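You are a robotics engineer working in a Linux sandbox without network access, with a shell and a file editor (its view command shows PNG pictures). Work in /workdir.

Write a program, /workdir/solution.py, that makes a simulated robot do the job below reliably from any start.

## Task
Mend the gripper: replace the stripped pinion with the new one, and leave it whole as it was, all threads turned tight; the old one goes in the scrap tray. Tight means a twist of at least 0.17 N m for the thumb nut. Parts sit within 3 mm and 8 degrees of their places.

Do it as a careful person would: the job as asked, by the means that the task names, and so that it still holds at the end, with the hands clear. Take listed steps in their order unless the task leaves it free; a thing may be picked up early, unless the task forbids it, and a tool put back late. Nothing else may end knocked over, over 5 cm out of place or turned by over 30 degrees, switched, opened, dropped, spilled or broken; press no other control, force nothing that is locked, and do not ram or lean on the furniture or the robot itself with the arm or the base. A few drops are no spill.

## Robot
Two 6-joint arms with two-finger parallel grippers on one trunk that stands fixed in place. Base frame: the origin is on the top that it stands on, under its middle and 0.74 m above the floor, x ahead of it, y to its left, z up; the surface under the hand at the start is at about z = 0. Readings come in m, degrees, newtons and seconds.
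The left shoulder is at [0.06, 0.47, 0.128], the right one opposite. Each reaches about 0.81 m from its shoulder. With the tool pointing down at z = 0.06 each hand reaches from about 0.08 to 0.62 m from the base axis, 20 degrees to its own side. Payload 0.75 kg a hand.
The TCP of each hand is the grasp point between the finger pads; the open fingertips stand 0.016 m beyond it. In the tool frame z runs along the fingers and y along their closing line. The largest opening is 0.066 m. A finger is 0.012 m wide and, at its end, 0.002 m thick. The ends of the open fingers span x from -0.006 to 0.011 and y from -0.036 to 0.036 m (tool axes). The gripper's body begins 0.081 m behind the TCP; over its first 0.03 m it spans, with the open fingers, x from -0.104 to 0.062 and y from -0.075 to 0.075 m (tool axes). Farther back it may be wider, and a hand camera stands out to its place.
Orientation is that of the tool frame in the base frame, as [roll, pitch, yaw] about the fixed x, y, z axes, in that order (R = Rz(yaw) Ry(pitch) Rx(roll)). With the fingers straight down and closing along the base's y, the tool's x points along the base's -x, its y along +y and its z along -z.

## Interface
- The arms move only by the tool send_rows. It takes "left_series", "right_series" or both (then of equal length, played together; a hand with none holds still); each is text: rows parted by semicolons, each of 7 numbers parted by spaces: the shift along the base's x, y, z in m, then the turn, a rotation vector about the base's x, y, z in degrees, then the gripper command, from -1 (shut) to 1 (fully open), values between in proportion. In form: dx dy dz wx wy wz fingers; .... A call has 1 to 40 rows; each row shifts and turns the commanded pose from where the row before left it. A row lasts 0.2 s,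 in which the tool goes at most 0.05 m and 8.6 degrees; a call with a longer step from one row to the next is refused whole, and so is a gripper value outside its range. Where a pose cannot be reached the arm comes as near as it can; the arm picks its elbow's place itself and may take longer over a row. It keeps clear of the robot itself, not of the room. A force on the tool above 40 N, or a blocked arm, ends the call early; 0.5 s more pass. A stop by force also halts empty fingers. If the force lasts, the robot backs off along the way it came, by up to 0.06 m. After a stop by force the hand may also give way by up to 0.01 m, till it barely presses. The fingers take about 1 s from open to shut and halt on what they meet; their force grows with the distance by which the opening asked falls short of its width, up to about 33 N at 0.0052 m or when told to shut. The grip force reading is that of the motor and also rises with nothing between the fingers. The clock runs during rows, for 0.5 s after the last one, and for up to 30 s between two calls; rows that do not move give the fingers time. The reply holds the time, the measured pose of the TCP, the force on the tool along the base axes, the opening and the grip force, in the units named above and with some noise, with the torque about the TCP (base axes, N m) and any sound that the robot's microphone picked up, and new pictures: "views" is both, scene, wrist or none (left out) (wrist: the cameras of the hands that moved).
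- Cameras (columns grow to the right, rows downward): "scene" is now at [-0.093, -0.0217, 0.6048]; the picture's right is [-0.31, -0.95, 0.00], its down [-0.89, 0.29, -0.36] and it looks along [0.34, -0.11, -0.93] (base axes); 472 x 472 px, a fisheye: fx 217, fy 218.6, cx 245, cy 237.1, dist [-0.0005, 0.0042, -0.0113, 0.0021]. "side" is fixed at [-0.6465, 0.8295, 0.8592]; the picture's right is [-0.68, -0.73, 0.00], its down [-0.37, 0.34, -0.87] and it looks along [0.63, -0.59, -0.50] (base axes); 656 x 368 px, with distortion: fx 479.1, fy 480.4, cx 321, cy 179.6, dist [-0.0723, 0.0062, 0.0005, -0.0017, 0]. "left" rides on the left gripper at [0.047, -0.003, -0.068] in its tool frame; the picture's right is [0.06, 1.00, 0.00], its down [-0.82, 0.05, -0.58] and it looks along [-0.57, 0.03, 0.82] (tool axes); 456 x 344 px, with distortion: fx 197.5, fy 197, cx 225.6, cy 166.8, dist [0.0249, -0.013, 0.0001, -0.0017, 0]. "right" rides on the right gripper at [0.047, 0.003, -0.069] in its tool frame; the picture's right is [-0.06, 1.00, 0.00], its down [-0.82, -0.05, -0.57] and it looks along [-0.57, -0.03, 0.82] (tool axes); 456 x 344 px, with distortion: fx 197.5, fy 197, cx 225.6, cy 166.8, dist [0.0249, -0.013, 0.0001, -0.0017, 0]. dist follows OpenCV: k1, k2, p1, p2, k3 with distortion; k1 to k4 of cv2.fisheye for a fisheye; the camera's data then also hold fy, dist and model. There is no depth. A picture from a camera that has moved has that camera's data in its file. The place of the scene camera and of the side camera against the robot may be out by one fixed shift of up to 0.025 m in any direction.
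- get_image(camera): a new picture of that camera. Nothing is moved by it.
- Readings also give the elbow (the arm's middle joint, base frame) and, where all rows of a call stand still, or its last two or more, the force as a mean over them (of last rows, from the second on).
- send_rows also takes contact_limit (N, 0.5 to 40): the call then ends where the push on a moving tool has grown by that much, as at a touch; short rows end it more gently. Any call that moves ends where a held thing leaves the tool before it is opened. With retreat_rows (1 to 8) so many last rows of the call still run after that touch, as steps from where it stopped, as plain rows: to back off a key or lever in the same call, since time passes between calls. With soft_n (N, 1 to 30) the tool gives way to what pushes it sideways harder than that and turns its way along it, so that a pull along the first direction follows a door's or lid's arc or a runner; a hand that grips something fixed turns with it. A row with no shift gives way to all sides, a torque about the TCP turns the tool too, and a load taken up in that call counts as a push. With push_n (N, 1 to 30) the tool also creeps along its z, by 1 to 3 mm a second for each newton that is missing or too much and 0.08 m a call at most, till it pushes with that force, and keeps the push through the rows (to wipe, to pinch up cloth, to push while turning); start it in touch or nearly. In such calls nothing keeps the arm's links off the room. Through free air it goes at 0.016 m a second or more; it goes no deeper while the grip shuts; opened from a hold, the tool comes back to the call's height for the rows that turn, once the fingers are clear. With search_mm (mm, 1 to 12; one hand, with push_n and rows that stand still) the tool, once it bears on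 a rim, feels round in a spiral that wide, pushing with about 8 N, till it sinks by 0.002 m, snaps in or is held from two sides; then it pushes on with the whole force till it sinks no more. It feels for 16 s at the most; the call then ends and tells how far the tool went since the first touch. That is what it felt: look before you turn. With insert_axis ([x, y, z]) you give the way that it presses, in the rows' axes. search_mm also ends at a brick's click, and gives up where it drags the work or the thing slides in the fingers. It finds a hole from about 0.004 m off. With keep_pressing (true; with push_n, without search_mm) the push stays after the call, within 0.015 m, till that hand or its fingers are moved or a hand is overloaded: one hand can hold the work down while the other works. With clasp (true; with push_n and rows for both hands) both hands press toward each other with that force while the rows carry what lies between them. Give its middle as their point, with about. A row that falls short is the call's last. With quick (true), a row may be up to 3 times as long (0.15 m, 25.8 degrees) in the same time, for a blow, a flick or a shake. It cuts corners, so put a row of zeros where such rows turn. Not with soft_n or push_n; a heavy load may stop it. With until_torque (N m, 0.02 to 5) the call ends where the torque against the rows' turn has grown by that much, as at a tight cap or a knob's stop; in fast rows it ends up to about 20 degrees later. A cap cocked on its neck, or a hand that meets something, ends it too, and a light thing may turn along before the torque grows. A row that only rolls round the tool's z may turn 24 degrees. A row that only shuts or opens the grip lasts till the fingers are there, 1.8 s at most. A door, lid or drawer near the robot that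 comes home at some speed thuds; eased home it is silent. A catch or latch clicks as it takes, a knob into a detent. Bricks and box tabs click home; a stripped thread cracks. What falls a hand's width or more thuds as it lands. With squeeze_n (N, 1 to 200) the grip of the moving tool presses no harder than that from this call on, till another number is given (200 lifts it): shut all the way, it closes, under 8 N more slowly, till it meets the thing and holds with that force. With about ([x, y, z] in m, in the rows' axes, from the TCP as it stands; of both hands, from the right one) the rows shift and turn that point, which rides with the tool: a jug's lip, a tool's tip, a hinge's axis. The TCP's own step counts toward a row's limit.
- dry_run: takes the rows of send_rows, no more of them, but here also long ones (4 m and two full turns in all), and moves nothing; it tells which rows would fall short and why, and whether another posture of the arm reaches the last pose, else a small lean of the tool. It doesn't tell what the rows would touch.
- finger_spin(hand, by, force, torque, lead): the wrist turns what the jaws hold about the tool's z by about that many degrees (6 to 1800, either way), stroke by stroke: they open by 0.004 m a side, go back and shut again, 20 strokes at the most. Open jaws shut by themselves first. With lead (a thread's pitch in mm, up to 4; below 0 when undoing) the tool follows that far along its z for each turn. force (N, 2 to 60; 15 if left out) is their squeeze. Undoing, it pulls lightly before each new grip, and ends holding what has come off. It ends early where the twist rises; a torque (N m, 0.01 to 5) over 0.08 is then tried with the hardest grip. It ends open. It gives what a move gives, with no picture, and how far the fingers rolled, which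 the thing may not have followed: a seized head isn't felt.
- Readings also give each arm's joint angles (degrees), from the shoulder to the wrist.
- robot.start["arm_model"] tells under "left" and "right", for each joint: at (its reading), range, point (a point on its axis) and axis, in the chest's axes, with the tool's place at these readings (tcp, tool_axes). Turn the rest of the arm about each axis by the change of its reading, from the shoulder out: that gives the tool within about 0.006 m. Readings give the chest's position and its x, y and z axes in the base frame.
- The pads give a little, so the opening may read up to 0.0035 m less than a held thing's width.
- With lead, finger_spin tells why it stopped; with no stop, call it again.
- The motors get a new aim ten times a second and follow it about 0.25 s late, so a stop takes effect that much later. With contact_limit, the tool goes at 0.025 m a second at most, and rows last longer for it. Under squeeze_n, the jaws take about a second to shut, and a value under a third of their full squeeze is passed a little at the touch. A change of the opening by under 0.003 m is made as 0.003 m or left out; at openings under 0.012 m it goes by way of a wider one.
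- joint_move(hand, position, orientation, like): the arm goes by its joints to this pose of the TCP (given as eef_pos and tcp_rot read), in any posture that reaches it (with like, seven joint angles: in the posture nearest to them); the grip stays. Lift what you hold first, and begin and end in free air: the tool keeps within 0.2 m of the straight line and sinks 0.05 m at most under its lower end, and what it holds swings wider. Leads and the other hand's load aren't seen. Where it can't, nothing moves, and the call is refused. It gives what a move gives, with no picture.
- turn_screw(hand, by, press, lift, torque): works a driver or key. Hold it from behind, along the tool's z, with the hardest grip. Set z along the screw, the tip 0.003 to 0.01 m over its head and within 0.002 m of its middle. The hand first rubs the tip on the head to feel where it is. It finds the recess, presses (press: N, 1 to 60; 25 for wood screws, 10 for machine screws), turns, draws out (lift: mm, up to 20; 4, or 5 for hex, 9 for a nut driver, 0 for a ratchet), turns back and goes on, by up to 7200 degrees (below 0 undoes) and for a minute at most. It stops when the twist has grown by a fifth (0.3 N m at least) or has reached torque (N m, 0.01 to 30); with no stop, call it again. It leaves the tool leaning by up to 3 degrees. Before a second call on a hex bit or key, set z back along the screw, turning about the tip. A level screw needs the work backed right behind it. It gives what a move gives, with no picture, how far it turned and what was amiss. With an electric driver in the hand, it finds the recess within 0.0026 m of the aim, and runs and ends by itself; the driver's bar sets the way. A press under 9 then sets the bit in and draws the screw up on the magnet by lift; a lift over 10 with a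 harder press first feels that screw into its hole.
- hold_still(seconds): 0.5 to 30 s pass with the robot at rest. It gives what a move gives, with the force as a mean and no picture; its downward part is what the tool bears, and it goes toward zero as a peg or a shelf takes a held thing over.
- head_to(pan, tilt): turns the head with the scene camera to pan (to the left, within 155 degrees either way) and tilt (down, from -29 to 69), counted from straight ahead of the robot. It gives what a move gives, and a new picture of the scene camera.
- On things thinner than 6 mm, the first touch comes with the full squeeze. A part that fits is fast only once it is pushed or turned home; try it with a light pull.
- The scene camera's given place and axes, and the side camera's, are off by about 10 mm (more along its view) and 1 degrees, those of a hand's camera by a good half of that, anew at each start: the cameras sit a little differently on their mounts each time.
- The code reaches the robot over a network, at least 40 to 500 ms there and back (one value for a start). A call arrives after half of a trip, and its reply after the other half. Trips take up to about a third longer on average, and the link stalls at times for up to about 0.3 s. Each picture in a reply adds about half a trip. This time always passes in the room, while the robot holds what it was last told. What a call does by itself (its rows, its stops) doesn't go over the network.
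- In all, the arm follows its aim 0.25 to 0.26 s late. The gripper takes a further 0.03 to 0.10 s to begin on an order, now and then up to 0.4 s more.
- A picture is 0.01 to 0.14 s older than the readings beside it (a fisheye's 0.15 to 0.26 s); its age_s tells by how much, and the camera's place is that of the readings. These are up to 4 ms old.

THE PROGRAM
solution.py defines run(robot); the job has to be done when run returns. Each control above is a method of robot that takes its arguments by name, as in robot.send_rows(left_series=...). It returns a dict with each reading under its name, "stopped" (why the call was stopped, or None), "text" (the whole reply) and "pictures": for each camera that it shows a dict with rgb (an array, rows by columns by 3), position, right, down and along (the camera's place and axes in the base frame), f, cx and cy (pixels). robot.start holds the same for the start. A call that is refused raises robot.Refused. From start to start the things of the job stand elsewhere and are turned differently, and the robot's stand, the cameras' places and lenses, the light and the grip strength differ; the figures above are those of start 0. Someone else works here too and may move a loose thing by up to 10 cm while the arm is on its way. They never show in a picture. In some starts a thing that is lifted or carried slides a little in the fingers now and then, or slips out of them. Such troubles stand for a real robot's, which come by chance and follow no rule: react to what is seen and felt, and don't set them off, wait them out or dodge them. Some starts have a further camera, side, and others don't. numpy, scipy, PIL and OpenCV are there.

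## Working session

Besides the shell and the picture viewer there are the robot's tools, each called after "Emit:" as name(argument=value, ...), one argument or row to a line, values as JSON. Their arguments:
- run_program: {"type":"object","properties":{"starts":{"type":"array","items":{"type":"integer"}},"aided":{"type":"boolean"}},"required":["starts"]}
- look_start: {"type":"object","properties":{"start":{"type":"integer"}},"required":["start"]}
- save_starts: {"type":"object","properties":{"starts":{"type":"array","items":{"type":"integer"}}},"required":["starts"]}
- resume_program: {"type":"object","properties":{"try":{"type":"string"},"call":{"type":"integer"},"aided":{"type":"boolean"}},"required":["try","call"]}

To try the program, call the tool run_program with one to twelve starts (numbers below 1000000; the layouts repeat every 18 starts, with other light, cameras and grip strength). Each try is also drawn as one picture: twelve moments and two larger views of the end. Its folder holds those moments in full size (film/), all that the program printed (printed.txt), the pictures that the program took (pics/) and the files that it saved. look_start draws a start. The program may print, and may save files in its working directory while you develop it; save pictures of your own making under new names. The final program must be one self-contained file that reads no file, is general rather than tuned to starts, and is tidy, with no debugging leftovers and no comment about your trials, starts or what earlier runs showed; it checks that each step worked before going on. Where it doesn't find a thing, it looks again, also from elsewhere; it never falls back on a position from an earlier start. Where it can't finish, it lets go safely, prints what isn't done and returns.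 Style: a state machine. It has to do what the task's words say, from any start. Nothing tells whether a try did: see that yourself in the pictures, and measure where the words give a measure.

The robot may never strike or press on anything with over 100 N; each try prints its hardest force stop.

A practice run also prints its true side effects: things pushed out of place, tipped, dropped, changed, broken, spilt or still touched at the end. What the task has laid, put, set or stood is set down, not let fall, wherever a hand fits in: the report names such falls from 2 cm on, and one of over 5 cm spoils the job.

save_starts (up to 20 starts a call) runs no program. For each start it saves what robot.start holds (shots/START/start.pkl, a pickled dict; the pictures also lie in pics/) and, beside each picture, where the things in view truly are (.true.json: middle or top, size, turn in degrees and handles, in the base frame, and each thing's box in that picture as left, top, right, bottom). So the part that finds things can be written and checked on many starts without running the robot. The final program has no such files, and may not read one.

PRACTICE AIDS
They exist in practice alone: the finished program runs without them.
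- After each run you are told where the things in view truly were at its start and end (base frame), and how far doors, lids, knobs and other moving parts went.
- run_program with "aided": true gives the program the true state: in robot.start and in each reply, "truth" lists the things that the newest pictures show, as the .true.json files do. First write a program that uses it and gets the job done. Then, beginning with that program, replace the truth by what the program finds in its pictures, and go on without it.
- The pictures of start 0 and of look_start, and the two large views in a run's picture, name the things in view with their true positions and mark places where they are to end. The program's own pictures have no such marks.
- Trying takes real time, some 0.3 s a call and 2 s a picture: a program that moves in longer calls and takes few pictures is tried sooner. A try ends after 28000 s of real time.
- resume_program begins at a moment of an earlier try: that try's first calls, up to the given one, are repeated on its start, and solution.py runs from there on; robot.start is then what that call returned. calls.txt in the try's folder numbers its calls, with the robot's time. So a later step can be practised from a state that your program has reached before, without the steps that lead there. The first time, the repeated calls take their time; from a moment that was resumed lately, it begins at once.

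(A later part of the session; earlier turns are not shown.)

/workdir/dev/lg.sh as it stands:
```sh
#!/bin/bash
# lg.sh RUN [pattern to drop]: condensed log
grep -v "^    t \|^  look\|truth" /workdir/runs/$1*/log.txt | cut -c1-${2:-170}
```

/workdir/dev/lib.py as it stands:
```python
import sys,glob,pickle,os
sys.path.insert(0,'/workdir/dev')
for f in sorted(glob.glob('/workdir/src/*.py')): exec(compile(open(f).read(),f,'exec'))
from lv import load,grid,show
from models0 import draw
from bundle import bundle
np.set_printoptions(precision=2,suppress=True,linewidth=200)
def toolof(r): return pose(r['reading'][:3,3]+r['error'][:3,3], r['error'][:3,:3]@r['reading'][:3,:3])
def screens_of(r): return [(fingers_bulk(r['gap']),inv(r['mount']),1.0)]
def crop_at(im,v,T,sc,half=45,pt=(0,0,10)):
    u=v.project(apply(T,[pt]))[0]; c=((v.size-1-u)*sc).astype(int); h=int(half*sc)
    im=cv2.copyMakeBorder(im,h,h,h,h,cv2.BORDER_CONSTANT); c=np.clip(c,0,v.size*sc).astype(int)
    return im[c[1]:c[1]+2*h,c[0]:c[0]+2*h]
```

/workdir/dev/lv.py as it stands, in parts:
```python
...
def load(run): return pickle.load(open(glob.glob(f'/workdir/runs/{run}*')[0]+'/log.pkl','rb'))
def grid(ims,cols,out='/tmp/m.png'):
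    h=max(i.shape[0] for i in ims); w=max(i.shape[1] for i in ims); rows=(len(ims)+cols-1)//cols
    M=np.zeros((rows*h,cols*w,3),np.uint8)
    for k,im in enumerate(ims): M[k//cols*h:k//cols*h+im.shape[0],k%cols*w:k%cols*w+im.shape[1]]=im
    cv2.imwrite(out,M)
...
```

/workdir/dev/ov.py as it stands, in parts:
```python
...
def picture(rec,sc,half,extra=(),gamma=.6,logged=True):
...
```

```bash
cd /workdir; for s in 7 0 5; do echo "=== $s"; grep -v truth runs/016_start$s/log.txt | cut -c1-190 | tail -24; grep truth runs/016_start$s/log.txt | tail -1; cat runs/016_start$s/printed.txt; done
```

```text
=== 7
    see_hold far thumb nut True [((0.77), 92)] 1 hold [ 1.71  0.18 23.7 ] [ -1.23  -0.29 -88.95] 0.0s
    t 1453.8 r p [179.5  29.6 148.4] r [-1.  -0.5  2.3] gap 23.1 gf 33.1 F [-1.6, -3.8, -2.5] tw -0.01 q5 75.7 
    t 1456.7 r p [178.9  28.3 152.3] r [-1.3 -0.6  2.4] gap 23.1 gf 33.0 F [1.6, 10.2, 3.2] tw -0.02 q5 75.7 
    t 1459.4 r p [179.4  30.8 151.9] r [-1.  -0.6  2.5] gap 23.1 gf 33.5 F [-1.9, -7.5, -5.1] tw -0.01 q5 75.5 
    t 1462.1 r p [179.9  30.1 153.7] r [-0.7 -0.7  2.1] gap 23.1 gf 33.4 F [0.1, -2.1, -2.8] tw -0.01 q5 75.9 
    t 1464.8 r p [180.5  28.8 154.8] r [-0.9 -0.7  2.2] gap 23.1 gf 32.9 F [-3.0, -14.0, -4.4] tw 0.00 q5 75.7 
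    t 1467.6 r p [179.7  28.2 152.5] r [-1.  -0.7  2.3] gap 23.1 gf 33.3 F [-1.2, -4.4, -1.3] tw 0.02 q5 75.7 
    t 1470.3 r p [179.1  30.7 151.5] r [-1.  -0.7  2.2] gap 23.1 gf 33.2 F [1.7, 9.7, 3.7] tw -0.01 q5 75.9 
    t 1473.0 r p [178.9  29.7 154.6] r [-1.  -0.7  2.4] gap 23.1 gf 32.6 F [-2.3, -12.2, -4.1] tw 0.02 q5 75.8 
    t 1474.8 r p [179.1  30.3 154.4] r [-0.8 -0.8  2.4] gap 23.1 gf 32.9 F [1.7, 8.0, 5.1] tw 0.01 q5 75.8 
    t 1476.5 r p [179.3  30.5 150.7] r [-0.8 -0.8  2.4] gap 23.1 gf 33.3 F [2.5, 14.6, 6.1] tw 0.00 q5 75.8 
    t 1478.3 r p [179.2  30.5 149.2] r [-0.8 -0.8  2.4] gap 23.1 gf 32.9 F [3.6, 15.3, 5.8] tw 0.00 q5 75.8 
    t 1480.0 r p [179.3  29.6 143.7] r [-0.9 -0.8  2.4] gap 23.1 gf 33.3 F [4.7, 21.8, 9.8] tw -0.01 q5 75.8 
    t 1481.7 r p [179.3  29.6 143.6] r [-0.8 -0.8  2.5] gap 23.0 gf 32.6 F [4.2, 20.1, 10.6] tw 0.01 q5 75.6 
    t 1483.5 r p [179.3  29.6 143.6] r [-0.7 -0.8  2.5] gap 23.0 gf 32.9 F [3.0, 14.5, 10.6] tw 0.01 q5 75.6 
  look 121 right t 1483.5
    track  True [((0.78), 867)] 1 err [ 1.5   0.7  -1.56] [-0.04 -0.58  1.25] 0.1s
    see_hold far thumb nut True [((0.85), 99)] 1 hold [ 1.78  0.14 23.65] [ -1.52  -0.28 -88.78] 0.0s
STATE 34 screw far thumb nut seat t 1483.5 calls 742
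    t 1486.9 r p [179.4  16.9 143.5] r [-3.2  2.4 96.7] gap 17.5 gf 32.4 F [-4.0, -17.7, 11.2] tw -0.45 q5 -18.9 
    t 1489.3 r p [170.7  19.5 143.1] r [-2.8  1.6 53.4] gap 17.6 gf 32.8 F [-9.7, -30.4, 3.5] tw -0.05 q5 25.2 
    t 1491.6 r p [166.2  27.5 143. ] r [-1.2  0.5  9.2] gap 17.6 gf 33.2 F [-14.2, -32.8, -8.9] tw -0.04 q5 69.8 
    t 1493.8 r p [161.5  36.7 143. ] r [  0.7   0.8 -34.8] gap 0.0 gf 25.5 F [0.9, 7.3, 2.9] tw -0.01 q5 114.3 stopped in row 6 (right hand): the held thing left the tool; the commanded pose
TROUBLE screw Trouble('the right arm was stopped: stopped in row 6 (right hand): the held thing left the tool; the commanded pose is now the measured one')
    truth [('new pinio', [140, 30, 84], -167.0, 0), ('bridge pl', [140, 30, 110], -90.0, 0), ('thumb nut', [269, -202, 10], -43.0, 0), ('thumb nut', [176, 30, 130], -177.0, 0), ('stripped ', [119, -186, 14], -50.0, 0)]
screw: the right arm was stopped: stopped in row 6 (right hand): the held thing left the tool; the commanded pose is now the measured one
left 2 looks 122 calls 746 real 912 cpu 23
=== 0
    t 1207.0 r p [177.3 -66.6 160.9] r [-0.3 -0.2  1.1] gap 23.0 gf 32.8 F [-2.8, -6.2, -4.2] tw -0.00 q5 75.3 
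  look 127 right t 1207.0
    track  True [((0.76), 910)] 1 err [0.41 1.65 0.15] [0.19 1.19 1.48] 0.1s
    see_hold far thumb nut True [((0.86), 107)] 1 hold [ 0.25  0.14 20.8 ] [ -0.79   0.13 -89.65] 0.0s
    t 1209.2 r p [175.5 -66.4 148.9] r [-0.5 -0.6  1.9] gap 23.0 gf 33.2 F [1.6, 5.6, 1.3] tw -0.04 q5 74.9 
  look 128 right t 1209.2
    track  True [((0.75), 867)] 1 err [0.64 1.96 0.29] [0.2  1.2  1.44] 0.1s
    see_hold far thumb nut True [((0.85), 105)] 1 hold [ 0.21  0.18 20.84] [ -0.88  -0.02 -89.54] 0.0s
    t 1212.0 r p [177.6 -66.5 150.2] r [-0.4 -0.4  1.5] gap 23.0 gf 33.2 F [-0.7, -2.5, -1.6] tw 0.02 q5 74.8 
    t 1214.5 r p [175.8 -66.3 149.3] r [-0.8 -0.6  1.4] gap 23.0 gf 32.8 F [1.7, 2.4, 1.2] tw 0.03 q5 75.2 
    t 1217.1 r p [176.5 -66.8 150.5] r [-0.5 -0.6  1.3] gap 23.0 gf 33.3 F [-2.7, -6.1, -3.1] tw -0.02 q5 75.2 
    t 1218.6 r p [176.5 -66.6 145.6] r [-0.7 -0.7  1.3] gap 23.0 gf 32.7 F [-1.6, -8.2, -0.7] tw 0.02 q5 75.3 
    t 1220.2 r p [176.5 -66.6 144.4] r [-0.8 -0.7  1.3] gap 23.0 gf 33.2 F [-0.3, 0.5, 6.2] tw -0.03 q5 75.3 
    t 1221.8 r p [176.8 -66.6 141.1] r [-0.8 -0.6  1.3] gap 23.0 gf 32.9 F [0.4, 0.9, 7.4] tw -0.01 q5 75.3 
    t 1223.3 r p [176.8 -66.6 141.1] r [-0.8 -0.6  1.4] gap 23.0 gf 33.0 F [-0.9, 2.3, 13.4] tw -0.01 q5 75.3 
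    t 1224.9 r p [176.8 -66.7 141. ] r [-0.7 -0.6  1.4] gap 23.0 gf 33.0 F [0.1, 4.5, 18.3] tw -0.03 q5 75.3 
  look 129 right t 1224.9
    track  True [((0.73), 784)] 1 err [0.15 1.93 0.32] [0.11 1.17 1.43] 0.1s
    see_hold far thumb nut True [((0.84), 104)] 1 hold [ 0.22  0.18 20.87] [ -0.98   0.12 -89.57] 0.0s
STATE 34 screw far thumb nut seat t 1224.9 calls 722
    t 1228.1 r p [177.2 -81.2 139.9] r [-2.7  2.  93.6] gap 14.3 gf 32.2 F [-6.1, -27.1, 19.8] tw -0.56 q5 -17.4 
    t 1229.1 r p [175.3 -81.8 140.1] r [-2.9  2.  85.6] gap 14.0 gf 32.5 F [0.9, 1.8, 2.1] tw -0.07 q5 -9.1 stopped in row 3 (right hand): the force on the tool passed its limit at 49 N (the
      TEXT stops so far: 1, the hardest at 49 N
TROUBLE screw Trouble('the right arm was stopped: stopped in row 3 (right hand): the force on the tool passed its limit at 49 N (the readings are from after the stop); the commanded pose is 
    truth [('new pinio', [140, -70, 84], -64.0, 0), ('brass bus', [140, -70, 100], -90.0, 0), ('bridge pl', [141, -69, 110], -90.0, 0), ('thumb nut', [265, -315, 10], -179.0, 0), ('thumb nut', [176, -70, 130], -177.0, 0), ('stripped ', [72, -228, 14], -27.0, 0)]
screw: the right arm was stopped: stopped in row 3 (right hand): the force on the tool passed its limit at 49 N (the readings are from after the stop); the commanded pose is now the measured one
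left 2 looks 130 calls 724 real 801 cpu 24
=== 5
    track  True [((0.65), 811)] 1 err [-0.3   0.14 -0.01] [ 0.43 -1.22  1.38] 0.1s
    see_hold near thumb nut True [((0.71), 84)] 1 hold [-0.98  0.   22.12] [  0.3   -0.57 -79.79] 0.0s
    t 1601.4 r p [104.5  27.3 152. ] r [-0.   0.7 -4.8] gap 23.0 gf 33.2 F [-0.3, -1.6, -1.2] tw -0.01 q5 90.3 
  look 140 right t 1601.4
    track  True [((0.61), 724)] 1 err [-0.39  0.22 -0.03] [ 0.34 -1.35  1.44] 0.1s
    see_hold near thumb nut True [((0.72), 86)] 1 hold [-0.71  0.06 21.83] [  0.04  -0.49 -79.83] 0.0s
    t 1604.1 r p [103.5  27.6 151.9] r [-0.2  0.4 -4.8] gap 23.0 gf 33.2 F [-1.4, -8.9, -3.7] tw -0.02 q5 90.4 
    t 1606.7 r p [105.4  26.4 148.8] r [-0.6  0.4 -4.9] gap 23.0 gf 32.7 F [-1.9, -6.0, -4.0] tw -0.06 q5 90.2 
    t 1609.3 r p [104.4  27.2 152.5] r [-0.   0.1 -5. ] gap 23.0 gf 33.3 F [-0.5, 1.3, 2.1] tw -0.03 q5 90.6 
    t 1611.8 r p [105.2  25.9 151.1] r [-0.3  0.5 -5. ] gap 23.0 gf 33.5 F [-2.2, -19.8, -7.4] tw -0.01 q5 90.3 
    t 1614.4 r p [104.4  28.2 150.3] r [-0.2  0.4 -4.9] gap 23.0 gf 32.8 F [-1.3, -1.9, -0.9] tw -0.00 q5 90.4 
    t 1617.0 r p [104.6  26.9 150.2] r [-0.2  0.5 -5.2] gap 23.0 gf 33.2 F [-1.4, -1.8, -0.5] tw -0.04 q5 90.6 
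    t 1618.5 r p [104.4  27.6 147.8] r [-0.   0.5 -5.2] gap 23.0 gf 32.8 F [-1.2, -2.3, -0.8] tw -0.02 q5 90.6 
    t 1620.1 r p [104.4  27.3 144.4] r [-0.1  0.6 -5.2] gap 23.0 gf 33.3 F [-0.2, 0.0, 3.2] tw -0.03 q5 90.5 
    t 1621.7 r p [104.1  27.3 143.4] r [-0.2  0.7 -5.2] gap 23.0 gf 32.3 F [-0.8, -0.2, 4.4] tw -0.04 q5 90.5 
    t 1623.2 r p [103.8  27.1 142. ] r [-0.3  0.7 -5. ] gap 23.0 gf 32.9 F [-0.2, 7.4, 14.8] tw -0.03 q5 90.5 
    t 1624.8 r p [103.8  27.1 142. ] r [-0.2  0.7 -5.1] gap 23.0 gf 32.9 F [-1.5, 6.1, 16.2] tw -0.02 q5 90.4 
  look 141 right t 1624.8
    track  True [((0.64), 648)] 1 err [-0.29  0.19 -0.26] [ 0.34 -1.19  1.43] 0.1s
    see_hold near thumb nut True [((0.81), 97)] 1 hold [-0.8   0.09 21.72] [  0.52  -1.25 -79.98] 0.0s
STATE 41 screw near thumb nut seat t 1624.8 calls 892
    t 1627.2 r p [106.    9.1 141.4] r [-2.1  3.5 93.3] gap 4.8 gf 32.3 F [-0.5, 0.9, 6.6] tw -0.03 q5 -8.3 stopped in row 9 (right hand): the force on the tool passed its limit at 59 N (the
      TEXT stops so far: 1, the hardest at 59 N
TROUBLE screw Trouble('the right arm was stopped: stopped in row 9 (right hand): the force on the tool passed its limit at 59 N (the readings are from after the stop); the commanded pose is 
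    truth [('new pinio', [140, 30, 84], -90.0, 0), ('bridge pl', [141, 30, 110], -90.0, 0), ('thumb nut', [104, 30, 130], 144.0, 0), ('thumb nut', [176, 30, 124], -13.0, 0), ('stripped ', [153, -140, 14], -159.0, 0)]
screw: the right arm was stopped: stopped in row 9 (right hand): the force on the tool passed its limit at 59 N (the readings are from after the stop); the commanded pose is now the measured one
left 1 looks 142 calls 893 real 1089 cpu 32
```

```bash
cd /workdir; grep -n "STATE 3[3-7]" runs/016_start5/log.txt; awk '/STATE 34/{f=1} /STATE 37/{f=0} f' runs/016_start5/log.txt | grep -v "^  look\|track" | cut -c1-150 | sed 's/truth.*thumb nut., \(\[17[0-9][^)]*\)).*/TRUTH \1/' | head -90
```

```text
937:STATE 33 lift far thumb nut seat t 1147.0 calls 635
944:STATE 34 fit far thumb nut seat t 1152.3 calls 639
982:STATE 35 screw far thumb nut seat t 1198.0 calls 664
1183:STATE 36 tighten far thumb nut seat t 1522.3 calls 828
1198:STATE 37 release far thumb nut seat t 1539.1 calls 839
STATE 34 fit far thumb nut seat t 1152.3 calls 639
    t 1154.8 r p [ 146.3 -274.1  129. ] r [ 0.2 -1.1 -0.4] gap 23.6 gf 32.3 F [-1.2, -1.9, -4.2] tw -0.03 q5 68.1 
    t 1157.2 r p [ 147.2 -272.8  204.1] r [ 0.3 -1.1 -0.3] gap 23.6 gf 32.8 F [0.0, 1.1, -1.8] tw -0.01 q5 67.9 
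    t 1159.2 r p [ 157.6 -172.8  200.5] r [-0.7 -0.2  1.6] gap 23.6 gf 32.6 F [0.2, -2.7, -4.0] tw 0.04 q5 71.2 
    t 1161.1 r p [168.1 -72.4 204.1] r [-0.   0.5  4.2] gap 23.6 gf 33.2 F [-1.2, -5.1, -3.4] tw 0.02 q5 71.3 
    t 1163.2 r p [177.5  28.6 203.5] r [-0.2  0.6  6.5] gap 23.6 gf 33.3 F [2.1, 9.6, 4.2] tw 0.00 q5 71.4 
    t 1164.7 r p [177.6  27.1 187.7] r [0.  0.7 6.5] gap 23.6 gf 33.2 F [3.1, 15.5, 3.6] tw -0.02 q5 71.3 
    truth [('new pinio', [140, 30, 84], -90.0, 0), ('bridge pl', [141, 30, 110], -90.0, 0), ('thumb nut', [257, -356, 10], 161.0, 0), ('thumb nut', [1
    see_hold far thumb nut True [((0.75), 94)] 1 hold [ 0.18 -0.11 23.31] [ -1.07  -0.1  156.42] 0.0s
    t 1167.3 r p [178.6  27.4 163.4] r [-0.3  0.8  6.1] gap 23.6 gf 33.1 F [1.8, 6.7, -0.9] tw 0.02 q5 71.3 
    truth [('new pinio', [140, 30, 84], -90.0, 0), ('bridge pl', [141, 30, 110], -90.0, 0), ('thumb nut', [257, -356, 10], 161.0, 0), ('thumb nut', [1
    see_hold far thumb nut True [((0.63), 80)] 1 hold [ 0.84 -0.09 22.65] [ -0.33   0.08 156.43] 0.0s
    t 1169.5 r p [178.6  27.6 151.4] r [-0.1  0.1  6.1] gap 23.6 gf 33.5 F [6.1, 21.8, 5.9] tw 0.06 q5 71.5 
    truth [('new pinio', [140, 30, 84], -90.0, 0), ('bridge pl', [141, 30, 110], -90.0, 0), ('thumb nut', [257, -356, 10], 161.0, 0), ('thumb nut', [1
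    see_hold far thumb nut True [((0.78), 99)] 1 hold [ 0.75 -0.06 22.74] [ -0.4    0.17 156.41] 0.0s
    t 1172.3 r p [175.9  26.7 151.2] r [-0.3  0.5  6.8] gap 23.6 gf 33.1 F [2.4, 11.4, 4.0] tw -0.05 q5 71.2 
    t 1174.9 r p [178.5  26.7 155.5] r [ 0.1 -0.   5.8] gap 23.6 gf 33.6 F [-5.2, -19.1, -7.5] tw -0.04 q5 72.0 
    t 1177.4 r p [178.6  27.5 152. ] r [-0.   0.3  6.6] gap 23.6 gf 32.8 F [-1.6, -6.0, -1.1] tw -0.01 q5 71.1 
    t 1180.0 r p [178.2  26.6 149.1] r [-0.4  0.4  6.1] gap 23.5 gf 33.3 F [-3.3, -10.3, -5.8] tw 0.01 q5 71.6 
    t 1182.5 r p [178.9  26.5 152.8] r [-0.1  0.3  6.6] gap 23.5 gf 33.4 F [-1.8, -8.8, -3.3] tw 0.03 q5 71.1 
    t 1185.1 r p [178.   27.6 149.9] r [-0.4  0.3  6.2] gap 23.5 gf 32.7 F [-1.5, -9.3, -4.6] tw -0.02 q5 71.7 
    t 1187.7 r p [178.2  26.8 153.9] r [-0.  -0.   6.5] gap 23.5 gf 33.2 F [-4.4, -14.1, -4.8] tw -0.02 q5 71.4 
    t 1190.2 r p [178.5  27.6 150.5] r [-0.3  0.5  6. ] gap 23.5 gf 33.1 F [-0.7, -3.8, -3.0] tw 0.00 q5 71.7 
    t 1191.8 r p [179.   28.  148.8] r [-0.1  0.4  6. ] gap 23.5 gf 32.8 F [3.5, 15.0, 6.6] tw 0.00 q5 71.7 
    t 1193.4 r p [178.4  27.4 146.1] r [-0.2  0.4  6.3] gap 23.5 gf 32.9 F [4.1, 15.2, 6.0] tw -0.04 q5 71.4 
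    t 1194.9 r p [178.3  27.4 143.5] r [-0.2  0.5  6.3] gap 23.5 gf 32.9 F [3.0, 14.3, 6.3] tw -0.03 q5 71.4 
    t 1196.5 r p [178.1  26.8 142.3] r [-0.1  0.4  6.3] gap 23.5 gf 33.6 F [5.4, 19.6, 12.0] tw -0.01 q5 71.4 
    t 1198.0 r p [178.1  26.8 142.2] r [0.3 0.3 6.3] gap 23.5 gf 32.9 F [4.5, 18.4, 13.9] tw -0.00 q5 71.4 
    truth [('new pinio', [140, 30, 84], -90.0, 0), ('bridge pl', [141, 30, 110], -90.0, 0), ('thumb nut', [257, -356, 10], 161.0, 0), ('thumb nut', [1
    see_hold far thumb nut True [((0.76), 96)] 1 hold [ 1.04 -0.04 22.45] [ -0.45   0.18 156.41] 0.0s
STATE 35 screw far thumb nut seat t 1198.0 calls 664
    t 1201.0 r p [178.2  20.5 142.3] r [-0.8  1.5 97.6] gap 22.1 gf 32.5 F [-5.6, -23.8, 2.1] tw -0.18 q5 -20.1 
    t 1203.1 r p [173.9  21.6 142.4] r [-0.6  1.5 54. ] gap 22.3 gf 33.5 F [-6.2, -20.7, 3.0] tw 0.03 q5 23.9 
    t 1205.3 r p [171.5  26.2 142. ] r [-0.1  1.1  9.1] gap 22.3 gf 33.6 F [-2.9, -1.0, 8.8] tw -0.00 q5 69.0 
    t 1207.5 r p [172.8  30.4 141.9] r [  0.6   0.9 -35.8] gap 22.3 gf 32.6 F [-6.5, -16.0, -6.8] tw 0.09 q5 114.0 
    t 1209.6 r p [176.8  33.  141.7] r [  1.3   1.2 -81.1] gap 22.3 gf 32.9 F [1.4, 12.0, 2.4] tw 0.10 q5 159.0 
    t 1211.0 r p [176.8  33.  141.7] r [  1.3   1.2 -81.1] gap 22.3 gf 32.9 F [-2.7, -14.1, -11.0] tw -0.03 q5 159.1 
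    t 1213.2 r p [176.8  33.  141.6] r [  1.3   1.2 -81.1] gap 34.2 gf 0.0 F [2.9, 7.9, 3.9] tw 0.03 q5 159.1 
    t 1217.1 r p [176.   32.7 141.9] r [ 1.1 -1.4 99.2] gap 34.2 gf 0.1 F [1.7, 6.3, 0.5] tw -0.07 q5 -21.1 
    truth [('new pinio', [140, 30, 84], -90.0, 0), ('bridge pl', [141, 30, 110], -90.0, 0), ('thumb nut', [257, -356, 10], 161.0, 0), ('thumb nut', [1
    see_on_pin far thumb nut True [((0.82), 143), ((0.82), 143), ((0.82), 143)] 3 rise 6.08 0.0s
    t 1220.0 r p [176.7  28.2 143.6] r [ 0.2 -0.3 99.1] gap 34.2 gf 0.1 F [0.9, 7.5, 3.2] tw 0.03 q5 -21.0 
    t 1221.5 r p [177.   28.1 143.4] r [ 0.2 -0.4 99.1] gap 23.8 gf 32.9 F [5.4, 20.4, 9.2] tw -0.01 q5 -21.0 
    t 1223.1 r p [177.   28.  143.4] r [ 0.3 -0.7 99.1] gap 23.8 gf 32.9 F [4.6, 21.5, 12.8] tw 0.01 q5 -21.0 
    t 1225.2 r p [177.8  27.9 143.2] r [ 0.4 -0.7 54.4] gap 23.8 gf 33.0 F [0.0, -0.7, 2.9] tw 0.07 q5 23.7 
    t 1227.4 r p [178.   27.4 142.9] r [ 0.4 -0.5  9. ] gap 23.8 gf 32.9 F [0.7, 1.3, 3.1] tw 0.04 q5 69.0 
    t 1229.5 r p [177.9  26.6 142.9] r [  0.3  -0.4 -36. ] gap 23.8 gf 32.5 F [-4.4, -20.1, -1.3] tw 0.05 q5 114.0 
    t 1231.7 r p [177.3  26.3 142.6] r [  0.2  -0.1 -80.9] gap 23.8 gf 32.6 F [1.8, 7.6, 8.2] tw 0.07 q5 158.9 
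    t 1233.1 r p [177.3  26.3 142.6] r [  0.2  -0.1 -80.9] gap 23.8 gf 32.1 F [0.3, 1.8, 0.5] tw 0.02 q5 158.9 
    t 1234.4 r p [177.3  26.3 142.6] r [  0.2  -0.1 -80.9] gap 33.8 gf 0.1 F [0.3, 1.5, -0.8] tw 0.06 q5 158.9 
    t 1238.2 r p [177.4  26.3 142.9] r [-0.  -0.3 98.5] gap 33.8 gf 0.0 F [-1.7, -4.7, -1.4] tw 0.00 q5 -20.5 
    truth [('new pinio', [140, 30, 84], -90.0, 0), ('bridge pl', [141, 30, 110], -90.0, 0), ('thumb nut', [257, -356, 10], 161.0, 0), ('thumb nut', [1
    see_on_pin far thumb nut True [((0.78), 138), ((0.77), 136), ((0.77), 135)] 3 rise 5.40 0.0s
    t 1241.0 r p [175.9  25.9 141.9] r [-0.3  0.1 98.8] gap 33.8 gf 0.1 F [-5.1, -20.1, -6.4] tw -0.02 q5 -20.3 
    t 1243.5 r p [177.6  29.8 141. ] r [ 0.3 -0.1 98.8] gap 33.8 gf 0.0 F [1.5, 10.5, 4.9] tw -0.04 q5 -20.5 
    t 1246.1 r p [177.1  28.  139.6] r [-0.2 -0.  98.8] gap 33.8 gf 0.1 F [1.6, 5.8, 2.9] tw -0.01 q5 -20.4 
    t 1247.7 r p [177.   28.  139.6] r [-0.2 -0.  98.8] gap 23.8 gf 32.7 F [-0.5, 0.0, 0.5] tw -0.01 q5 -20.4 
    t 1249.2 r p [177.   28.  139.6] r [-0.2 -0.  98.8] gap 23.8 gf 33.0 F [4.2, 18.8, 11.7] tw -0.00 q5 -20.4 
    t 1251.4 r p [177.5  27.8 139.5] r [-0.1 -0.1 53.6] gap 23.8 gf 33.4 F [0.0, -3.8, 0.0] tw 0.05 q5 24.7 
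    t 1253.6 r p [177.7  27.2 139.5] r [-0.2 -0.1  8.5] gap 23.8 gf 33.1 F [-2.9, -15.9, 0.1] tw 0.07 q5 69.9 
    t 1255.7 r p [177.6  26.8 139.4] r [ -0.4  -0.1 -36.5] gap 23.8 gf 32.9 F [4.6, 12.5, 10.9] tw 0.06 q5 114.8 
    t 1257.9 r p [177.3  26.6 139.1] r [ -0.4  -0.2 -81.4] gap 23.8 gf 33.5 F [2.6, 9.2, 8.5] tw 0.07 q5 159.7 
    t 1259.2 r p [177.3  26.6 139.2] r [ -0.4  -0.2 -81.4] gap 23.8 gf 33.2 F [-2.6, -11.0, -9.1] tw 0.05 q5 159.7 
    t 1261.0 r p [177.3  26.5 139. ] r [ -0.4  -0.2 -81.4] gap 33.8 gf 0.0 F [2.6, 8.1, 3.1] tw 0.02 q5 159.7 
    t 1265.0 r p [177.5  26.  139.7] r [-0.3  0.5 98.5] gap 33.8 gf 0.0 F [-0.6, -2.8, -1.6] tw -0.01 q5 -20.3 
    truth [('new pinio', [140, 30, 84], -90.0, 0), ('bridge pl', [141, 30, 110], -90.0, 0), ('thumb nut', [257, -356, 10], 161.0, 0), ('thumb nut', [1
    see_on_pin far thumb nut True [((0.73), 128), ((0.72), 127), ((0.72), 127)] 3 rise 5.15 0.0s
    t 1267.8 r p [178.2  27.8 142.4] r [-0.  -0.  98.7] gap 33.8 gf 0.0 F [1.7, 8.1, 4.1] tw -0.00 q5 -20.9 
    t 1270.3 r p [175.7  28.4 140.3] r [ 0.1 -0.  98.7] gap 33.8 gf 0.1 F [2.4, 15.0, 5.8] tw -0.06 q5 -20.6 
    t 1273.0 r p [176.5  27.5 142.4] r [ 0.1 -0.  98.7] gap 33.8 gf 0.0 F [-4.0, -9.2, -4.0] tw -0.04 q5 -20.8 
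    t 1274.6 r p [177.1  26.6 142.4] r [ 0.1  0.  98.7] gap 23.8 gf 32.6 F [-0.9, -4.6, 0.3] tw -0.05 q5 -20.8 
    t 1276.1 r p [177.1  26.6 142.4] r [ 0.1 -0.  98.7] gap 23.8 gf 33.3 F [-1.7, -0.8, 4.7] tw -0.05 q5 -20.8 
    t 1278.3 r p [176.8  26.7 142.2] r [ 0.2 -0.  53.7] gap 23.8 gf 32.5 F [3.0, 10.9, 10.5] tw 0.04 q5 24.2 
    t 1280.4 r p [176.6  26.9 142.1] r [ 0.2 -0.   8.8] gap 23.8 gf 32.9 F [4.4, 20.4, 14.3] tw 0.07 q5 69.1 
    t 1282.6 r p [176.5  27.1 141.9] r [  0.2   0.1 -36. ] gap 23.8 gf 33.0 F [-2.2, -5.5, -0.3] tw 0.09 q5 113.9 
    t 1284.8 r p [176.8  27.3 141.8] r [  0.2   0.1 -81.2] gap 23.8 gf 33.5 F [-1.8, -6.6, 0.2] tw 0.07 q5 159.1 
    t 1286.1 r p [176.7  27.3 141.8] r [  0.2   0.1 -81.2] gap 23.8 gf 33.4 F [-5.7, -21.2, -9.3] tw 0.02 q5 159.1 
    t 1288.3 r p [176.8  27.2 141.7] r [  0.3   0.1 -81.2] gap 33.8 gf 0.0 F [2.1, 8.5, 2.3] tw -0.04 q5 159.1 
    t 1292.3 r p [176.8  27.1 142.9] r [ 0.1 -0.3 98.7] gap 33.8 gf 0.1 F [-1.5, -3.9, -2.0] tw -0.04 q5 -20.7 
    truth [('new pinio', [140, 30, 84], -90.0, 0), ('bridge pl', [141, 30, 110], -90.0, 0), ('thumb nut', [257, -356, 10], 161.0, 0), ('thumb nut', [1
    see_on_pin far thumb nut True [((0.71), 125), ((0.71), 125), ((0.7), 124)] 3 rise 4.27 0.0s
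    t 1295.1 r p [177.6  27.  139. ] r [ 0.   0.1 98.9] gap 33.8 gf 0.1 F [-3.6, -16.3, -7.0] tw -0.01 q5 -21.1 
    t 1296.7 r p [177.2  27.1 139.1] r [-0.1 -0.  98.9] gap 23.8 gf 32.7 F [-0.5, 0.0, 1.6] tw 0.03 q5 -21.1 
    t 1298.2 r p [177.2  27.1 139. ] r [-0.1 -0.  98.9] gap 23.8 gf 33.3 F [4.0, 15.4, 12.5] tw -0.03 q5 -21.1 
    t 1300.4 r p [177.2  27.1 138.9] r [-0.2 -0.1 53.7] gap 23.8 gf 32.9 F [-1.4, -11.4, 0.0] tw 0.10 q5 24.1 
    t 1302.5 r p [177.2  27.1 138.8] r [-0.1 -0.2  8.5] gap 23.8 gf 32.7 F [-2.3, -8.6, -0.3] tw 0.04 q5 69.3 
    t 1304.7 r p [177.2  27.1 138.7] r [ -0.1  -0.2 -36.4] gap 23.8 gf 32.6 F [1.5, 4.5, 4.9] tw 0.06 q5 114.2 
    t 1306.9 r p [177.2  27.1 138.5] r [ -0.1  -0.1 -81.3] gap 23.8 gf 33.4 F [2.5, 8.5, 6.9] tw 0.03 q5 159.0 
    t 1308.2 r p [177.2  27.1 138.6] r [ -0.4  -0.3 -81.3] gap 23.8 gf 33.1 F [-4.9, -24.5, -12.8] tw 0.08 q5 159.1 
    t 1310.4 r p [177.3  27.1 138.5] r [ -0.3  -0.4 -81.3] gap 33.8 gf 0.2 F [2.5, 8.1, 2.6] tw 0.02 q5 159.1 
```

```bash
cd /workdir; dev/lg.sh 016_start13 200 | tail -42; tail -30 runs/016_start13/log.txt | cut -c1-200 | grep -v look
```

```text
    see_hold new pinion True [((0.7), 192)] 1 hold [ 0.95 -0.14 25.59] [ -0.86  -0.92 142.47] 0.0s
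    track  True [((0.48), 490), ((0.48), 490), ((0.35), 379)] 19 err [-3.43  1.38 -2.74] [-2.02  1.47 -0.25] 2.0s
    see_hold new pinion True [((0.69), 190)] 1 hold [ 1.1  -0.12 25.36] [ -0.81  -0.94 142.3 ] 0.0s
    track  True [((0.5), 520)] 1 err [-3.56  1.44 -2.8 ] [-2.06  1.48 -0.4 ] 0.1s
    see_hold new pinion True [((0.69), 188)] 1 hold [ 0.89 -0.16 25.71] [ -0.78  -0.93 142.42] 0.0s
    track  True [((0.47), 472), ((0.47), 469), ((0.41), 437)] 19 err [-3.38  1.47 -3.03] [-1.97  1.48 -0.23] 2.2s
    see_hold new pinion True [((0.7), 192)] 1 hold [ 0.97 -0.17 25.61] [ -0.68  -1.1  142.45] 0.0s
    track  True [((0.47), 467), ((0.47), 466), ((0.4), 430)] 19 err [-3.26  1.57 -2.99] [-2.07  1.56 -0.22] 2.1s
    see_hold new pinion True [((0.69), 190)] 1 hold [ 0.95 -0.14 25.45] [ -1.06  -1.13 142.31] 0.0s
    track  True [((0.48), 480), ((0.48), 478), ((0.38), 404)] 19 err [-3.04  1.43 -2.92] [-2.05  1.53 -0.31] 2.2s
    see_hold new pinion True [((0.67), 184)] 1 hold [ 0.93 -0.15 25.54] [ -1.02  -1.11 142.33] 0.0s
    track  True [((0.49), 500), ((0.49), 497), ((0.4), 453)] 19 err [-3.38  1.52 -2.72] [-2.1   1.56 -0.4 ] 2.1s
    see_hold new pinion True [((0.68), 187)] 1 hold [ 0.93 -0.17 25.57] [ -1.    -1.1  142.43] 0.0s
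    track  True [((0.47), 468), ((0.47), 468), ((0.4), 425)] 19 err [-3.34  1.36 -2.93] [-2.01  1.56 -0.23] 2.1s
    see_hold new pinion True [((0.66), 181)] 1 hold [ 0.91 -0.17 25.58] [ -1.    -1.13 142.32] 0.0s
    track  True [((0.48), 474), ((0.48), 469), ((0.39), 416)] 19 err [-3.31  1.33 -2.66] [-2.03  1.54 -0.23] 2.0s
    see_hold new pinion True [((0.7), 191)] 1 hold [ 0.91 -0.11 25.51] [ -1.18  -1.04 142.07] 0.0s
    track  True [((0.48), 477), ((0.48), 476), ((0.41), 437)] 19 err [-3.11  1.49 -2.81] [-2.03  1.54 -0.24] 2.0s
    see_hold new pinion True [((0.67), 184)] 1 hold [ 0.93 -0.15 25.46] [ -1.23  -1.12 142.16] 0.0s
    track  True [((0.5), 504), ((0.49), 502), ((0.44), 479)] 19 err [-3.35  1.48 -3.05] [-2.08  1.55 -0.36] 2.1s
    see_hold new pinion True [((0.68), 186)] 1 hold [ 0.88 -0.14 25.58] [ -1.18  -1.04 142.09] 0.0s
    track  True [((0.49), 492), ((0.49), 492), ((0.43), 457)] 19 err [-3.36  1.38 -2.86] [-2.04  1.55 -0.31] 2.1s
    see_hold new pinion True [((0.68), 186)] 1 hold [ 0.91 -0.13 25.54] [ -1.18  -1.06 142.05] 0.0s
    track  True [((0.49), 479), ((0.48), 477), ((0.33), 283)] 19 err [-3.28  1.33 -2.79] [-2.04  1.51 -0.23] 1.9s
    see_hold new pinion True [((0.7), 191)] 1 hold [ 0.95 -0.11 25.42] [ -1.18  -1.05 141.77] 0.0s
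    track  True [((0.49), 491), ((0.49), 490), ((0.39), 419)] 19 err [-3.35  1.35 -2.85] [-2.03  1.51 -0.23] 2.0s
    see_hold new pinion True [((0.67), 183)] 1 hold [ 0.83 -0.13 25.63] [ -1.24  -1.05 141.77] 0.0s
    track  True [((0.47), 484), ((0.47), 481), ((0.46), 496)] 19 err [-3.43  1.45 -2.97] [-2.09  1.56 -0.37] 2.0s
    see_hold new pinion True [((0.68), 186)] 1 hold [ 0.88 -0.16 25.49] [ -1.38  -1.06 141.89] 0.0s
    track  True [((0.46), 463), ((0.46), 463), ((0.4), 428)] 19 err [-3.53  1.37 -2.71] [-2.17  1.52 -0.31] 2.1s
    see_hold new pinion True [((0.68), 187)] 1 hold [ 0.88 -0.12 25.52] [ -1.23  -1.02 141.71] 0.0s
    track  True [((0.49), 490), ((0.49), 488), ((0.32), 269)] 19 err [-3.29  1.48 -3.02] [-2.06  1.43 -0.16] 1.9s
    see_hold new pinion True [((0.7), 189)] 1 hold [ 0.95 -0.11 25.38] [ -1.49  -1.01 141.49] 0.0s
    track  True [((0.49), 501), ((0.49), 500), ((0.4), 429)] 19 err [-3.23  1.5  -2.84] [-1.99  1.51 -0.2 ] 2.0s
    see_hold new pinion True [((0.68), 183)] 1 hold [ 0.87 -0.11 25.46] [ -1.68  -1.05 141.48] 0.0s
    track  True [((0.49), 497), ((0.49), 496), ((0.43), 471)] 19 err [-3.45  1.48 -2.94] [-2.14  1.49 -0.38] 2.0s
    see_hold new pinion True [((0.66), 180)] 1 hold [ 0.89 -0.15 25.4 ] [ -1.64  -1.04 141.58] 0.0s
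    track  True [((0.49), 486), ((0.49), 485), ((0.4), 426)] 19 err [-3.22  1.2  -2.9 ] [-1.97  1.54 -0.23] 2.2s
    see_hold new pinion True [((0.66), 179)] 1 hold [ 0.84 -0.15 25.49] [ -1.65  -1.22 141.4 ] 0.0s
    track  True [((0.48), 469), ((0.48), 468), ((0.38), 409)] 19 err [-3.44  1.39 -2.84] [-2.05  1.54 -0.2 ] 1.9s
    see_hold new pinion True [((0.66), 178)] 1 hold [ 0.79 -0.15 25.36] [ -2.02  -1.38 141.3 ] 0.0s
TROUBLE fit Trouble("the new pinion doesn't go on")
    track  True [((0.49), 490), ((0.49), 488), ((0.32), 269)] 19 err [-3.29  1.48 -3.02] [-2.06  1.43 -0.16] 1.9s
    see_hold new pinion True [((0.7), 189)] 1 hold [ 0.95 -0.11 25.38] [ -1.49  -1.01 141.49] 0.0s
    t 1045.8 l p [193.5 -24.2 146.5] r [-0.7  1.3 39.4] gap 16.4 gf 33.4 F [-2.6, 9.9, -5.4] tw 0.03 q5 114.4 
    truth [('new pinio', [191, -28, 132], -114.0, 2), ('brass bus', [335, -220, 6], -59.0, 0), ('bridge pl', [354, -323, 4], -89.0, 0), ('thumb nut', [239, -254, 10], 9.0, 0), ('thumb nut', [253, -181
    track  True [((0.49), 501), ((0.49), 500), ((0.4), 429)] 19 err [-3.23  1.5  -2.84] [-1.99  1.51 -0.2 ] 2.0s
    see_hold new pinion True [((0.68), 183)] 1 hold [ 0.87 -0.11 25.46] [ -1.68  -1.05 141.48] 0.0s
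    t 1050.1 l p [192.1 -22.6 155.5] r [-0.1  1.5 39.1] gap 16.4 gf 32.8 F [-2.7, 13.2, -5.4] tw -0.05 q5 114.1 
    truth [('new pinio', [190, -27, 141], -115.0, 2), ('brass bus', [335, -220, 6], -59.0, 0), ('bridge pl', [354, -323, 4], -89.0, 0), ('thumb nut', [239, -254, 10], 9.0, 0), ('thumb nut', [253, -181
    track  True [((0.49), 497), ((0.49), 496), ((0.43), 471)] 19 err [-3.45  1.48 -2.94] [-2.14  1.49 -0.38] 2.0s
    see_hold new pinion True [((0.66), 180)] 1 hold [ 0.89 -0.15 25.4 ] [ -1.64  -1.04 141.58] 0.0s
    t 1054.5 l p [192.6 -22.8 146.9] r [-0.5  1.3 39.3] gap 16.4 gf 33.0 F [3.4, -8.9, 3.8] tw -0.05 q5 114.6 
    truth [('new pinio', [191, -27, 132], -114.0, 2), ('brass bus', [335, -220, 6], -59.0, 0), ('bridge pl', [354, -323, 4], -89.0, 0), ('thumb nut', [239, -254, 10], 9.0, 0), ('thumb nut', [253, -181
    track  True [((0.49), 486), ((0.49), 485), ((0.4), 426)] 19 err [-3.22  1.2  -2.9 ] [-1.97  1.54 -0.23] 2.2s
    see_hold new pinion True [((0.66), 179)] 1 hold [ 0.84 -0.15 25.49] [ -1.65  -1.22 141.4 ] 0.0s
    t 1059.9 l p [191.1 -22.8 144.8] r [ 0.2  1.8 38.5] gap 16.4 gf 32.8 F [2.6, -10.0, 3.4] tw -0.01 q5 113.5 
    t 1062.6 l p [192.6 -23.6 146.1] r [-0.5  1.5 39. ] gap 16.4 gf 33.2 F [2.3, -8.4, 4.0] tw -0.01 q5 114.0 
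    t 1065.5 l p [192.  -23.  144.1] r [ 0.1  1.6 39.1] gap 16.4 gf 32.8 F [0.5, -1.2, 0.5] tw -0.05 q5 114.1 
    t 1068.3 l p [192.1 -22.7 145.9] r [-0.1  1.6 39.1] gap 16.4 gf 33.2 F [3.7, -14.6, 6.4] tw 0.04 q5 114.1 
    t 1070.1 l p [192.3 -22.7 141.8] r [-0.1  1.6 39.1] gap 16.4 gf 33.4 F [3.3, -15.5, 7.3] tw 0.01 q5 114.1 
    t 1071.9 l p [192.4 -23.1 141.8] r [-0.2  1.7 39.1] gap 16.4 gf 33.0 F [3.9, -15.7, 9.6] tw 0.01 q5 114.1 
    t 1073.7 l p [192.4 -23.  141.8] r [-0.6  1.7 39.1] gap 16.4 gf 33.4 F [4.2, -18.1, 13.3] tw -0.01 q5 114.1 
    truth [('new pinio', [190, -27, 127], -114.0, 2), ('brass bus', [335, -220, 6], -59.0, 0), ('bridge pl', [354, -323, 4], -89.0, 0), ('thumb nut', [239, -254, 10], 9.0, 0), ('thumb nut', [253, -181
    track  True [((0.48), 469), ((0.48), 468), ((0.38), 409)] 19 err [-3.44  1.39 -2.84] [-2.05  1.54 -0.2 ] 1.9s
    see_hold new pinion True [((0.66), 178)] 1 hold [ 0.79 -0.15 25.36] [ -2.02  -1.38 141.3 ] 0.0s
    t 1077.7 l p [192.3 -22.7 147.5] r [-0.8  1.8 39.1] gap 16.4 gf 32.7 F [-4.4, 15.1, -7.6] tw -0.01 q5 114.1 
TROUBLE fit Trouble("the new pinion doesn't go on")
```

```bash
cd /workdir; dev/lg.sh 016_start13 200 | awk '/STATE 1[6-9]|STATE 2/{f=1} f' | head -32; grep -n "STATE\|  look" runs/016_start13/log.txt | sed -n 85,102p
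```

```text
STATE 2 take_off far thumb nut loose t 48.2 calls 28
    track  True [((0.84), 1022)] 1 err [ 0.16 -0.2  -1.96] [-0.   -1.44  2.29] 0.1s
    track  True [((0.85), 1017)] 1 err [ 0.36 -0.23 -1.97] [-0.04 -1.46  2.48] 0.1s
    track  True [((0.83), 828)] 1 err [ 0.19 -0.23 -2.43] [-0.02 -1.51  2.5 ] 0.1s
STATE 3 unscrew far thumb nut loose t 74.0 calls 42
    track  True [((0.67), 777)] 1 err [-0.47 -0.81 -2.37] [ 0.17 -1.82  2.49] 0.1s
    see_on_pin far thumb nut True [((0.81), 140), ((0.81), 139), ((0.81), 139)] 3 rise 0.32 0.0s
    track  True [((0.67), 763)] 1 err [-0.51 -0.77 -2.24] [ 0.11 -1.81  2.54] 0.1s
    see_on_pin far thumb nut True [((0.8), 138), ((0.8), 137), ((0.8), 137)] 3 rise 0.76 0.0s
    track  True [((0.67), 771)] 1 err [-0.41 -0.79 -2.33] [ 0.03 -1.72  2.52] 0.1s
    see_on_pin far thumb nut True [((0.81), 140), ((0.8), 139), ((0.8), 139)] 3 rise 1.09 0.0s
    track  True [((0.66), 760)] 1 err [-0.48 -0.78 -2.44] [ 0.05 -1.72  2.51] 0.1s
    see_on_pin far thumb nut True [((0.77), 132), ((0.74), 128), ((0.74), 128)] 3 rise 1.59 0.0s
    track  True [((0.68), 777)] 1 err [-0.34 -0.88 -2.43] [-0.01 -1.71  2.55] 0.1s
    see_on_pin far thumb nut True [((0.86), 148), ((0.85), 146), ((0.84), 145)] 3 rise 2.06 0.0s
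    track  True [((0.67), 783)] 1 err [-0.63 -0.88 -2.42] [ 0.02 -1.76  2.5 ] 0.1s
    see_on_pin far thumb nut True [((0.83), 142), ((0.81), 140), ((0.81), 140)] 3 rise 2.58 0.0s
    track  True [((0.66), 775)] 1 err [-0.46 -0.88 -2.16] [-0.1  -1.74  2.44] 0.1s
    see_on_pin far thumb nut True [((0.83), 143), ((0.83), 142), ((0.83), 142)] 3 rise 2.99 0.0s
    track  True [((0.66), 763)] 1 err [-0.61 -0.72 -2.28] [ 0.   -1.71  2.54] 0.1s
    see_on_pin far thumb nut True [((0.83), 144), ((0.83), 144), ((0.82), 142)] 3 rise 3.44 0.0s
    track  True [((0.64), 739)] 1 err [-0.53 -0.79 -2.49] [-0.09 -1.74  2.51] 0.1s
    see_on_pin far thumb nut True [((0.81), 140), ((0.8), 139), ((0.8), 139)] 3 rise 4.07 0.0s
    track  True [((0.67), 780)] 1 err [-0.38 -0.67 -2.23] [-0.01 -1.78  2.51] 0.1s
    see_on_pin far thumb nut True [((0.81), 140), ((0.8), 139), ((0.79), 137)] 3 rise 4.60 0.0s
    track  True [((0.64), 756)] 1 err [-0.6  -0.85 -2.56] [-0.07 -1.65  2.52] 0.1s
    see_on_pin far thumb nut True [((0.79), 137), ((0.79), 137), ((0.79), 136)] 3 rise 5.03 0.0s
    track  True [((0.66), 778)] 1 err [-0.71 -0.77 -2.44] [-0.11 -1.72  2.5 ] 0.1s
    see_on_pin far thumb nut True [((0.83), 143), ((0.83), 142), ((0.82), 141)] 3 rise 5.62 0.0s
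STATE 4 lift far thumb nut loose t 265.2 calls 124
    track  True [((0.73), 615)] 1 err [-0.4   0.17 -2.31] [-0.35 -1.47  2.34] 0.1s
    see_hold far thumb nut True [((0.68), 79)] 1 hold [ 0.57 -0.03 22.6 ] [  0.25  -0.03 -88.68] 0.0s
562:  look 65 right t 820.2
565:STATE 19 pick_up new pinion seat t 820.2 calls 397
574:  look 66 left t 838.7
578:  look 67 left t 841.8
583:  look 68 left t 846.8
588:  look 69 left t 851.4
593:  look 70 left t 855.7
599:STATE 20 lift new pinion seat t 863.6 calls 420
603:  look 71 left t 869.7
606:STATE 21 fit new pinion seat t 869.7 calls 424
612:  look 72 left t 881.4
617:  look 73 left t 886.7
622:  look 74 left t 891.0
632:  look 75 left t 908.0
637:  look 76 left t 912.2
642:  look 77 left t 916.9
647:  look 78 left t 919.5
657:  look 79 left t 935.8
```

```bash
cd /workdir; sed -n 565,625p runs/016_start13/log.txt | grep -v "^    t " | cut -c1-170; grep -n "look.*left" runs/016_start13/log.txt | head -5; OPENBLAS_NUM_THREADS=1 python3 - <<'E'
exec(open('/workdir/dev/ov.py').read().split("if __name__")[0])
L=load('016_start13')
grid([picture(L[i],1.6,0,logged=2) for i in (72,74)],2)
E
```

```text
STATE 19 pick_up new pinion seat t 820.2 calls 397
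  look 66 left t 838.7
    truth [('new pinio', [274, 192, 10], -156.0, 0), ('brass bus', [335, -220, 6], -59.0, 0), ('bridge pl', [354, -323, 4], -89.0, 0), ('thumb nut', [239, -254, 10], 9.0,
    see_again new pinion True [((0.86), 339)] 1 at [281.19 202.37  -2.57] tilt 2.6 yaw -143.0 0.1s
  look 67 left t 841.8
    truth [('new pinio', [274, 192, 10], -156.0, 0), ('brass bus', [335, -220, 6], -59.0, 0), ('bridge pl', [354, -323, 4], -89.0, 0), ('thumb nut', [239, -254, 10], 9.0,
    see_again new pinion True [((0.7), 342)] 1 at [279.9  198.78  -0.95] tilt 2.6 yaw -143.6 0.1s
  look 68 left t 846.8
    truth [('new pinio', [274, 192, 10], -156.0, 0), ('brass bus', [335, -220, 6], -59.0, 0), ('bridge pl', [354, -323, 4], -89.0, 0), ('thumb nut', [239, -254, 10], 9.0,
    see_again new pinion True [((0.65), 334)] 1 at [278.83 196.45  -0.43] tilt 2.4 yaw -144.0 0.0s
  look 69 left t 851.4
    truth [('new pinio', [274, 192, 10], -156.0, 0), ('brass bus', [335, -220, 6], -59.0, 0), ('bridge pl', [354, -323, 4], -89.0, 0), ('thumb nut', [239, -254, 10], 9.0,
    see_again new pinion True [((0.75), 359)] 1 at [277.91 195.08   0.32] tilt 2.6 yaw -144.2 0.1s
  look 70 left t 855.7
    truth [('new pinio', [274, 192, 10], -156.0, 0), ('brass bus', [335, -220, 6], -59.0, 0), ('bridge pl', [354, -323, 4], -89.0, 0), ('thumb nut', [239, -254, 10], 9.0,
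    see_again new pinion True [((0.75), 304)] 1 at [276.89 194.12   0.67] tilt 2.6 yaw -144.4 0.0s
STATE 20 lift new pinion seat t 863.6 calls 420
  look 71 left t 869.7
    truth [('new pinio', [274, 193, 42], -156.0, 1), ('brass bus', [335, -220, 6], -59.0, 0), ('bridge pl', [354, -323, 4], -89.0, 0), ('thumb nut', [239, -254, 10], 9.0,
    see_hold new pinion True [((0.62), 171)] 1 hold [ 1.19 -0.04 25.28] [ -1.19  -0.34 142.13] 0.0s
STATE 21 fit new pinion seat t 869.7 calls 424
  look 72 left t 881.4
    truth [('new pinio', [187, -28, 171], -116.0, 4), ('brass bus', [335, -220, 6], -59.0, 0), ('bridge pl', [354, -323, 4], -89.0, 0), ('thumb nut', [239, -254, 10], 9.0
    track  True [((0.49), 533), ((0.49), 532), ((0.42), 474)] 19 err [-3.49  1.65 -2.38] [-2.15  1.47 -0.57] 2.1s
    see_hold new pinion True [((0.71), 195)] 1 hold [ 1.02 -0.   25.36] [ -1.23  -0.56 142.17] 0.0s
  look 73 left t 886.7
    truth [('new pinio', [191, -27, 140], -115.0, 2), ('brass bus', [335, -220, 6], -59.0, 0), ('bridge pl', [354, -323, 4], -89.0, 0), ('thumb nut', [239, -254, 10], 9.0
    track  True [((0.5), 509), ((0.5), 507), ((0.39), 374)] 19 err [-3.25  1.61 -2.83] [-2.1   1.54 -0.33] 2.0s
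    see_hold new pinion True [((0.69), 191)] 1 hold [ 0.97 -0.1  25.57] [ -0.96  -0.75 142.42] 0.0s
  look 74 left t 891.0
    truth [('new pinio', [190, -27, 132], -115.0, 2), ('brass bus', [335, -220, 6], -59.0, 0), ('bridge pl', [354, -323, 4], -89.0, 0), ('thumb nut', [239, -254, 10], 9.0
    track  True [((0.48), 481), ((0.48), 481), ((0.4), 426)] 19 err [-3.38  1.36 -3.05] [-1.99  1.48 -0.24] 1.9s
    see_hold new pinion True [((0.7), 193)] 1 hold [ 0.95 -0.1  25.57] [ -0.97  -0.85 142.46] 0.0s
15:  look 1 left t 17.6
34:  look 4 left t 48.2
574:  look 66 left t 838.7
578:  look 67 left t 841.8
583:  look 68 left t 846.8
```

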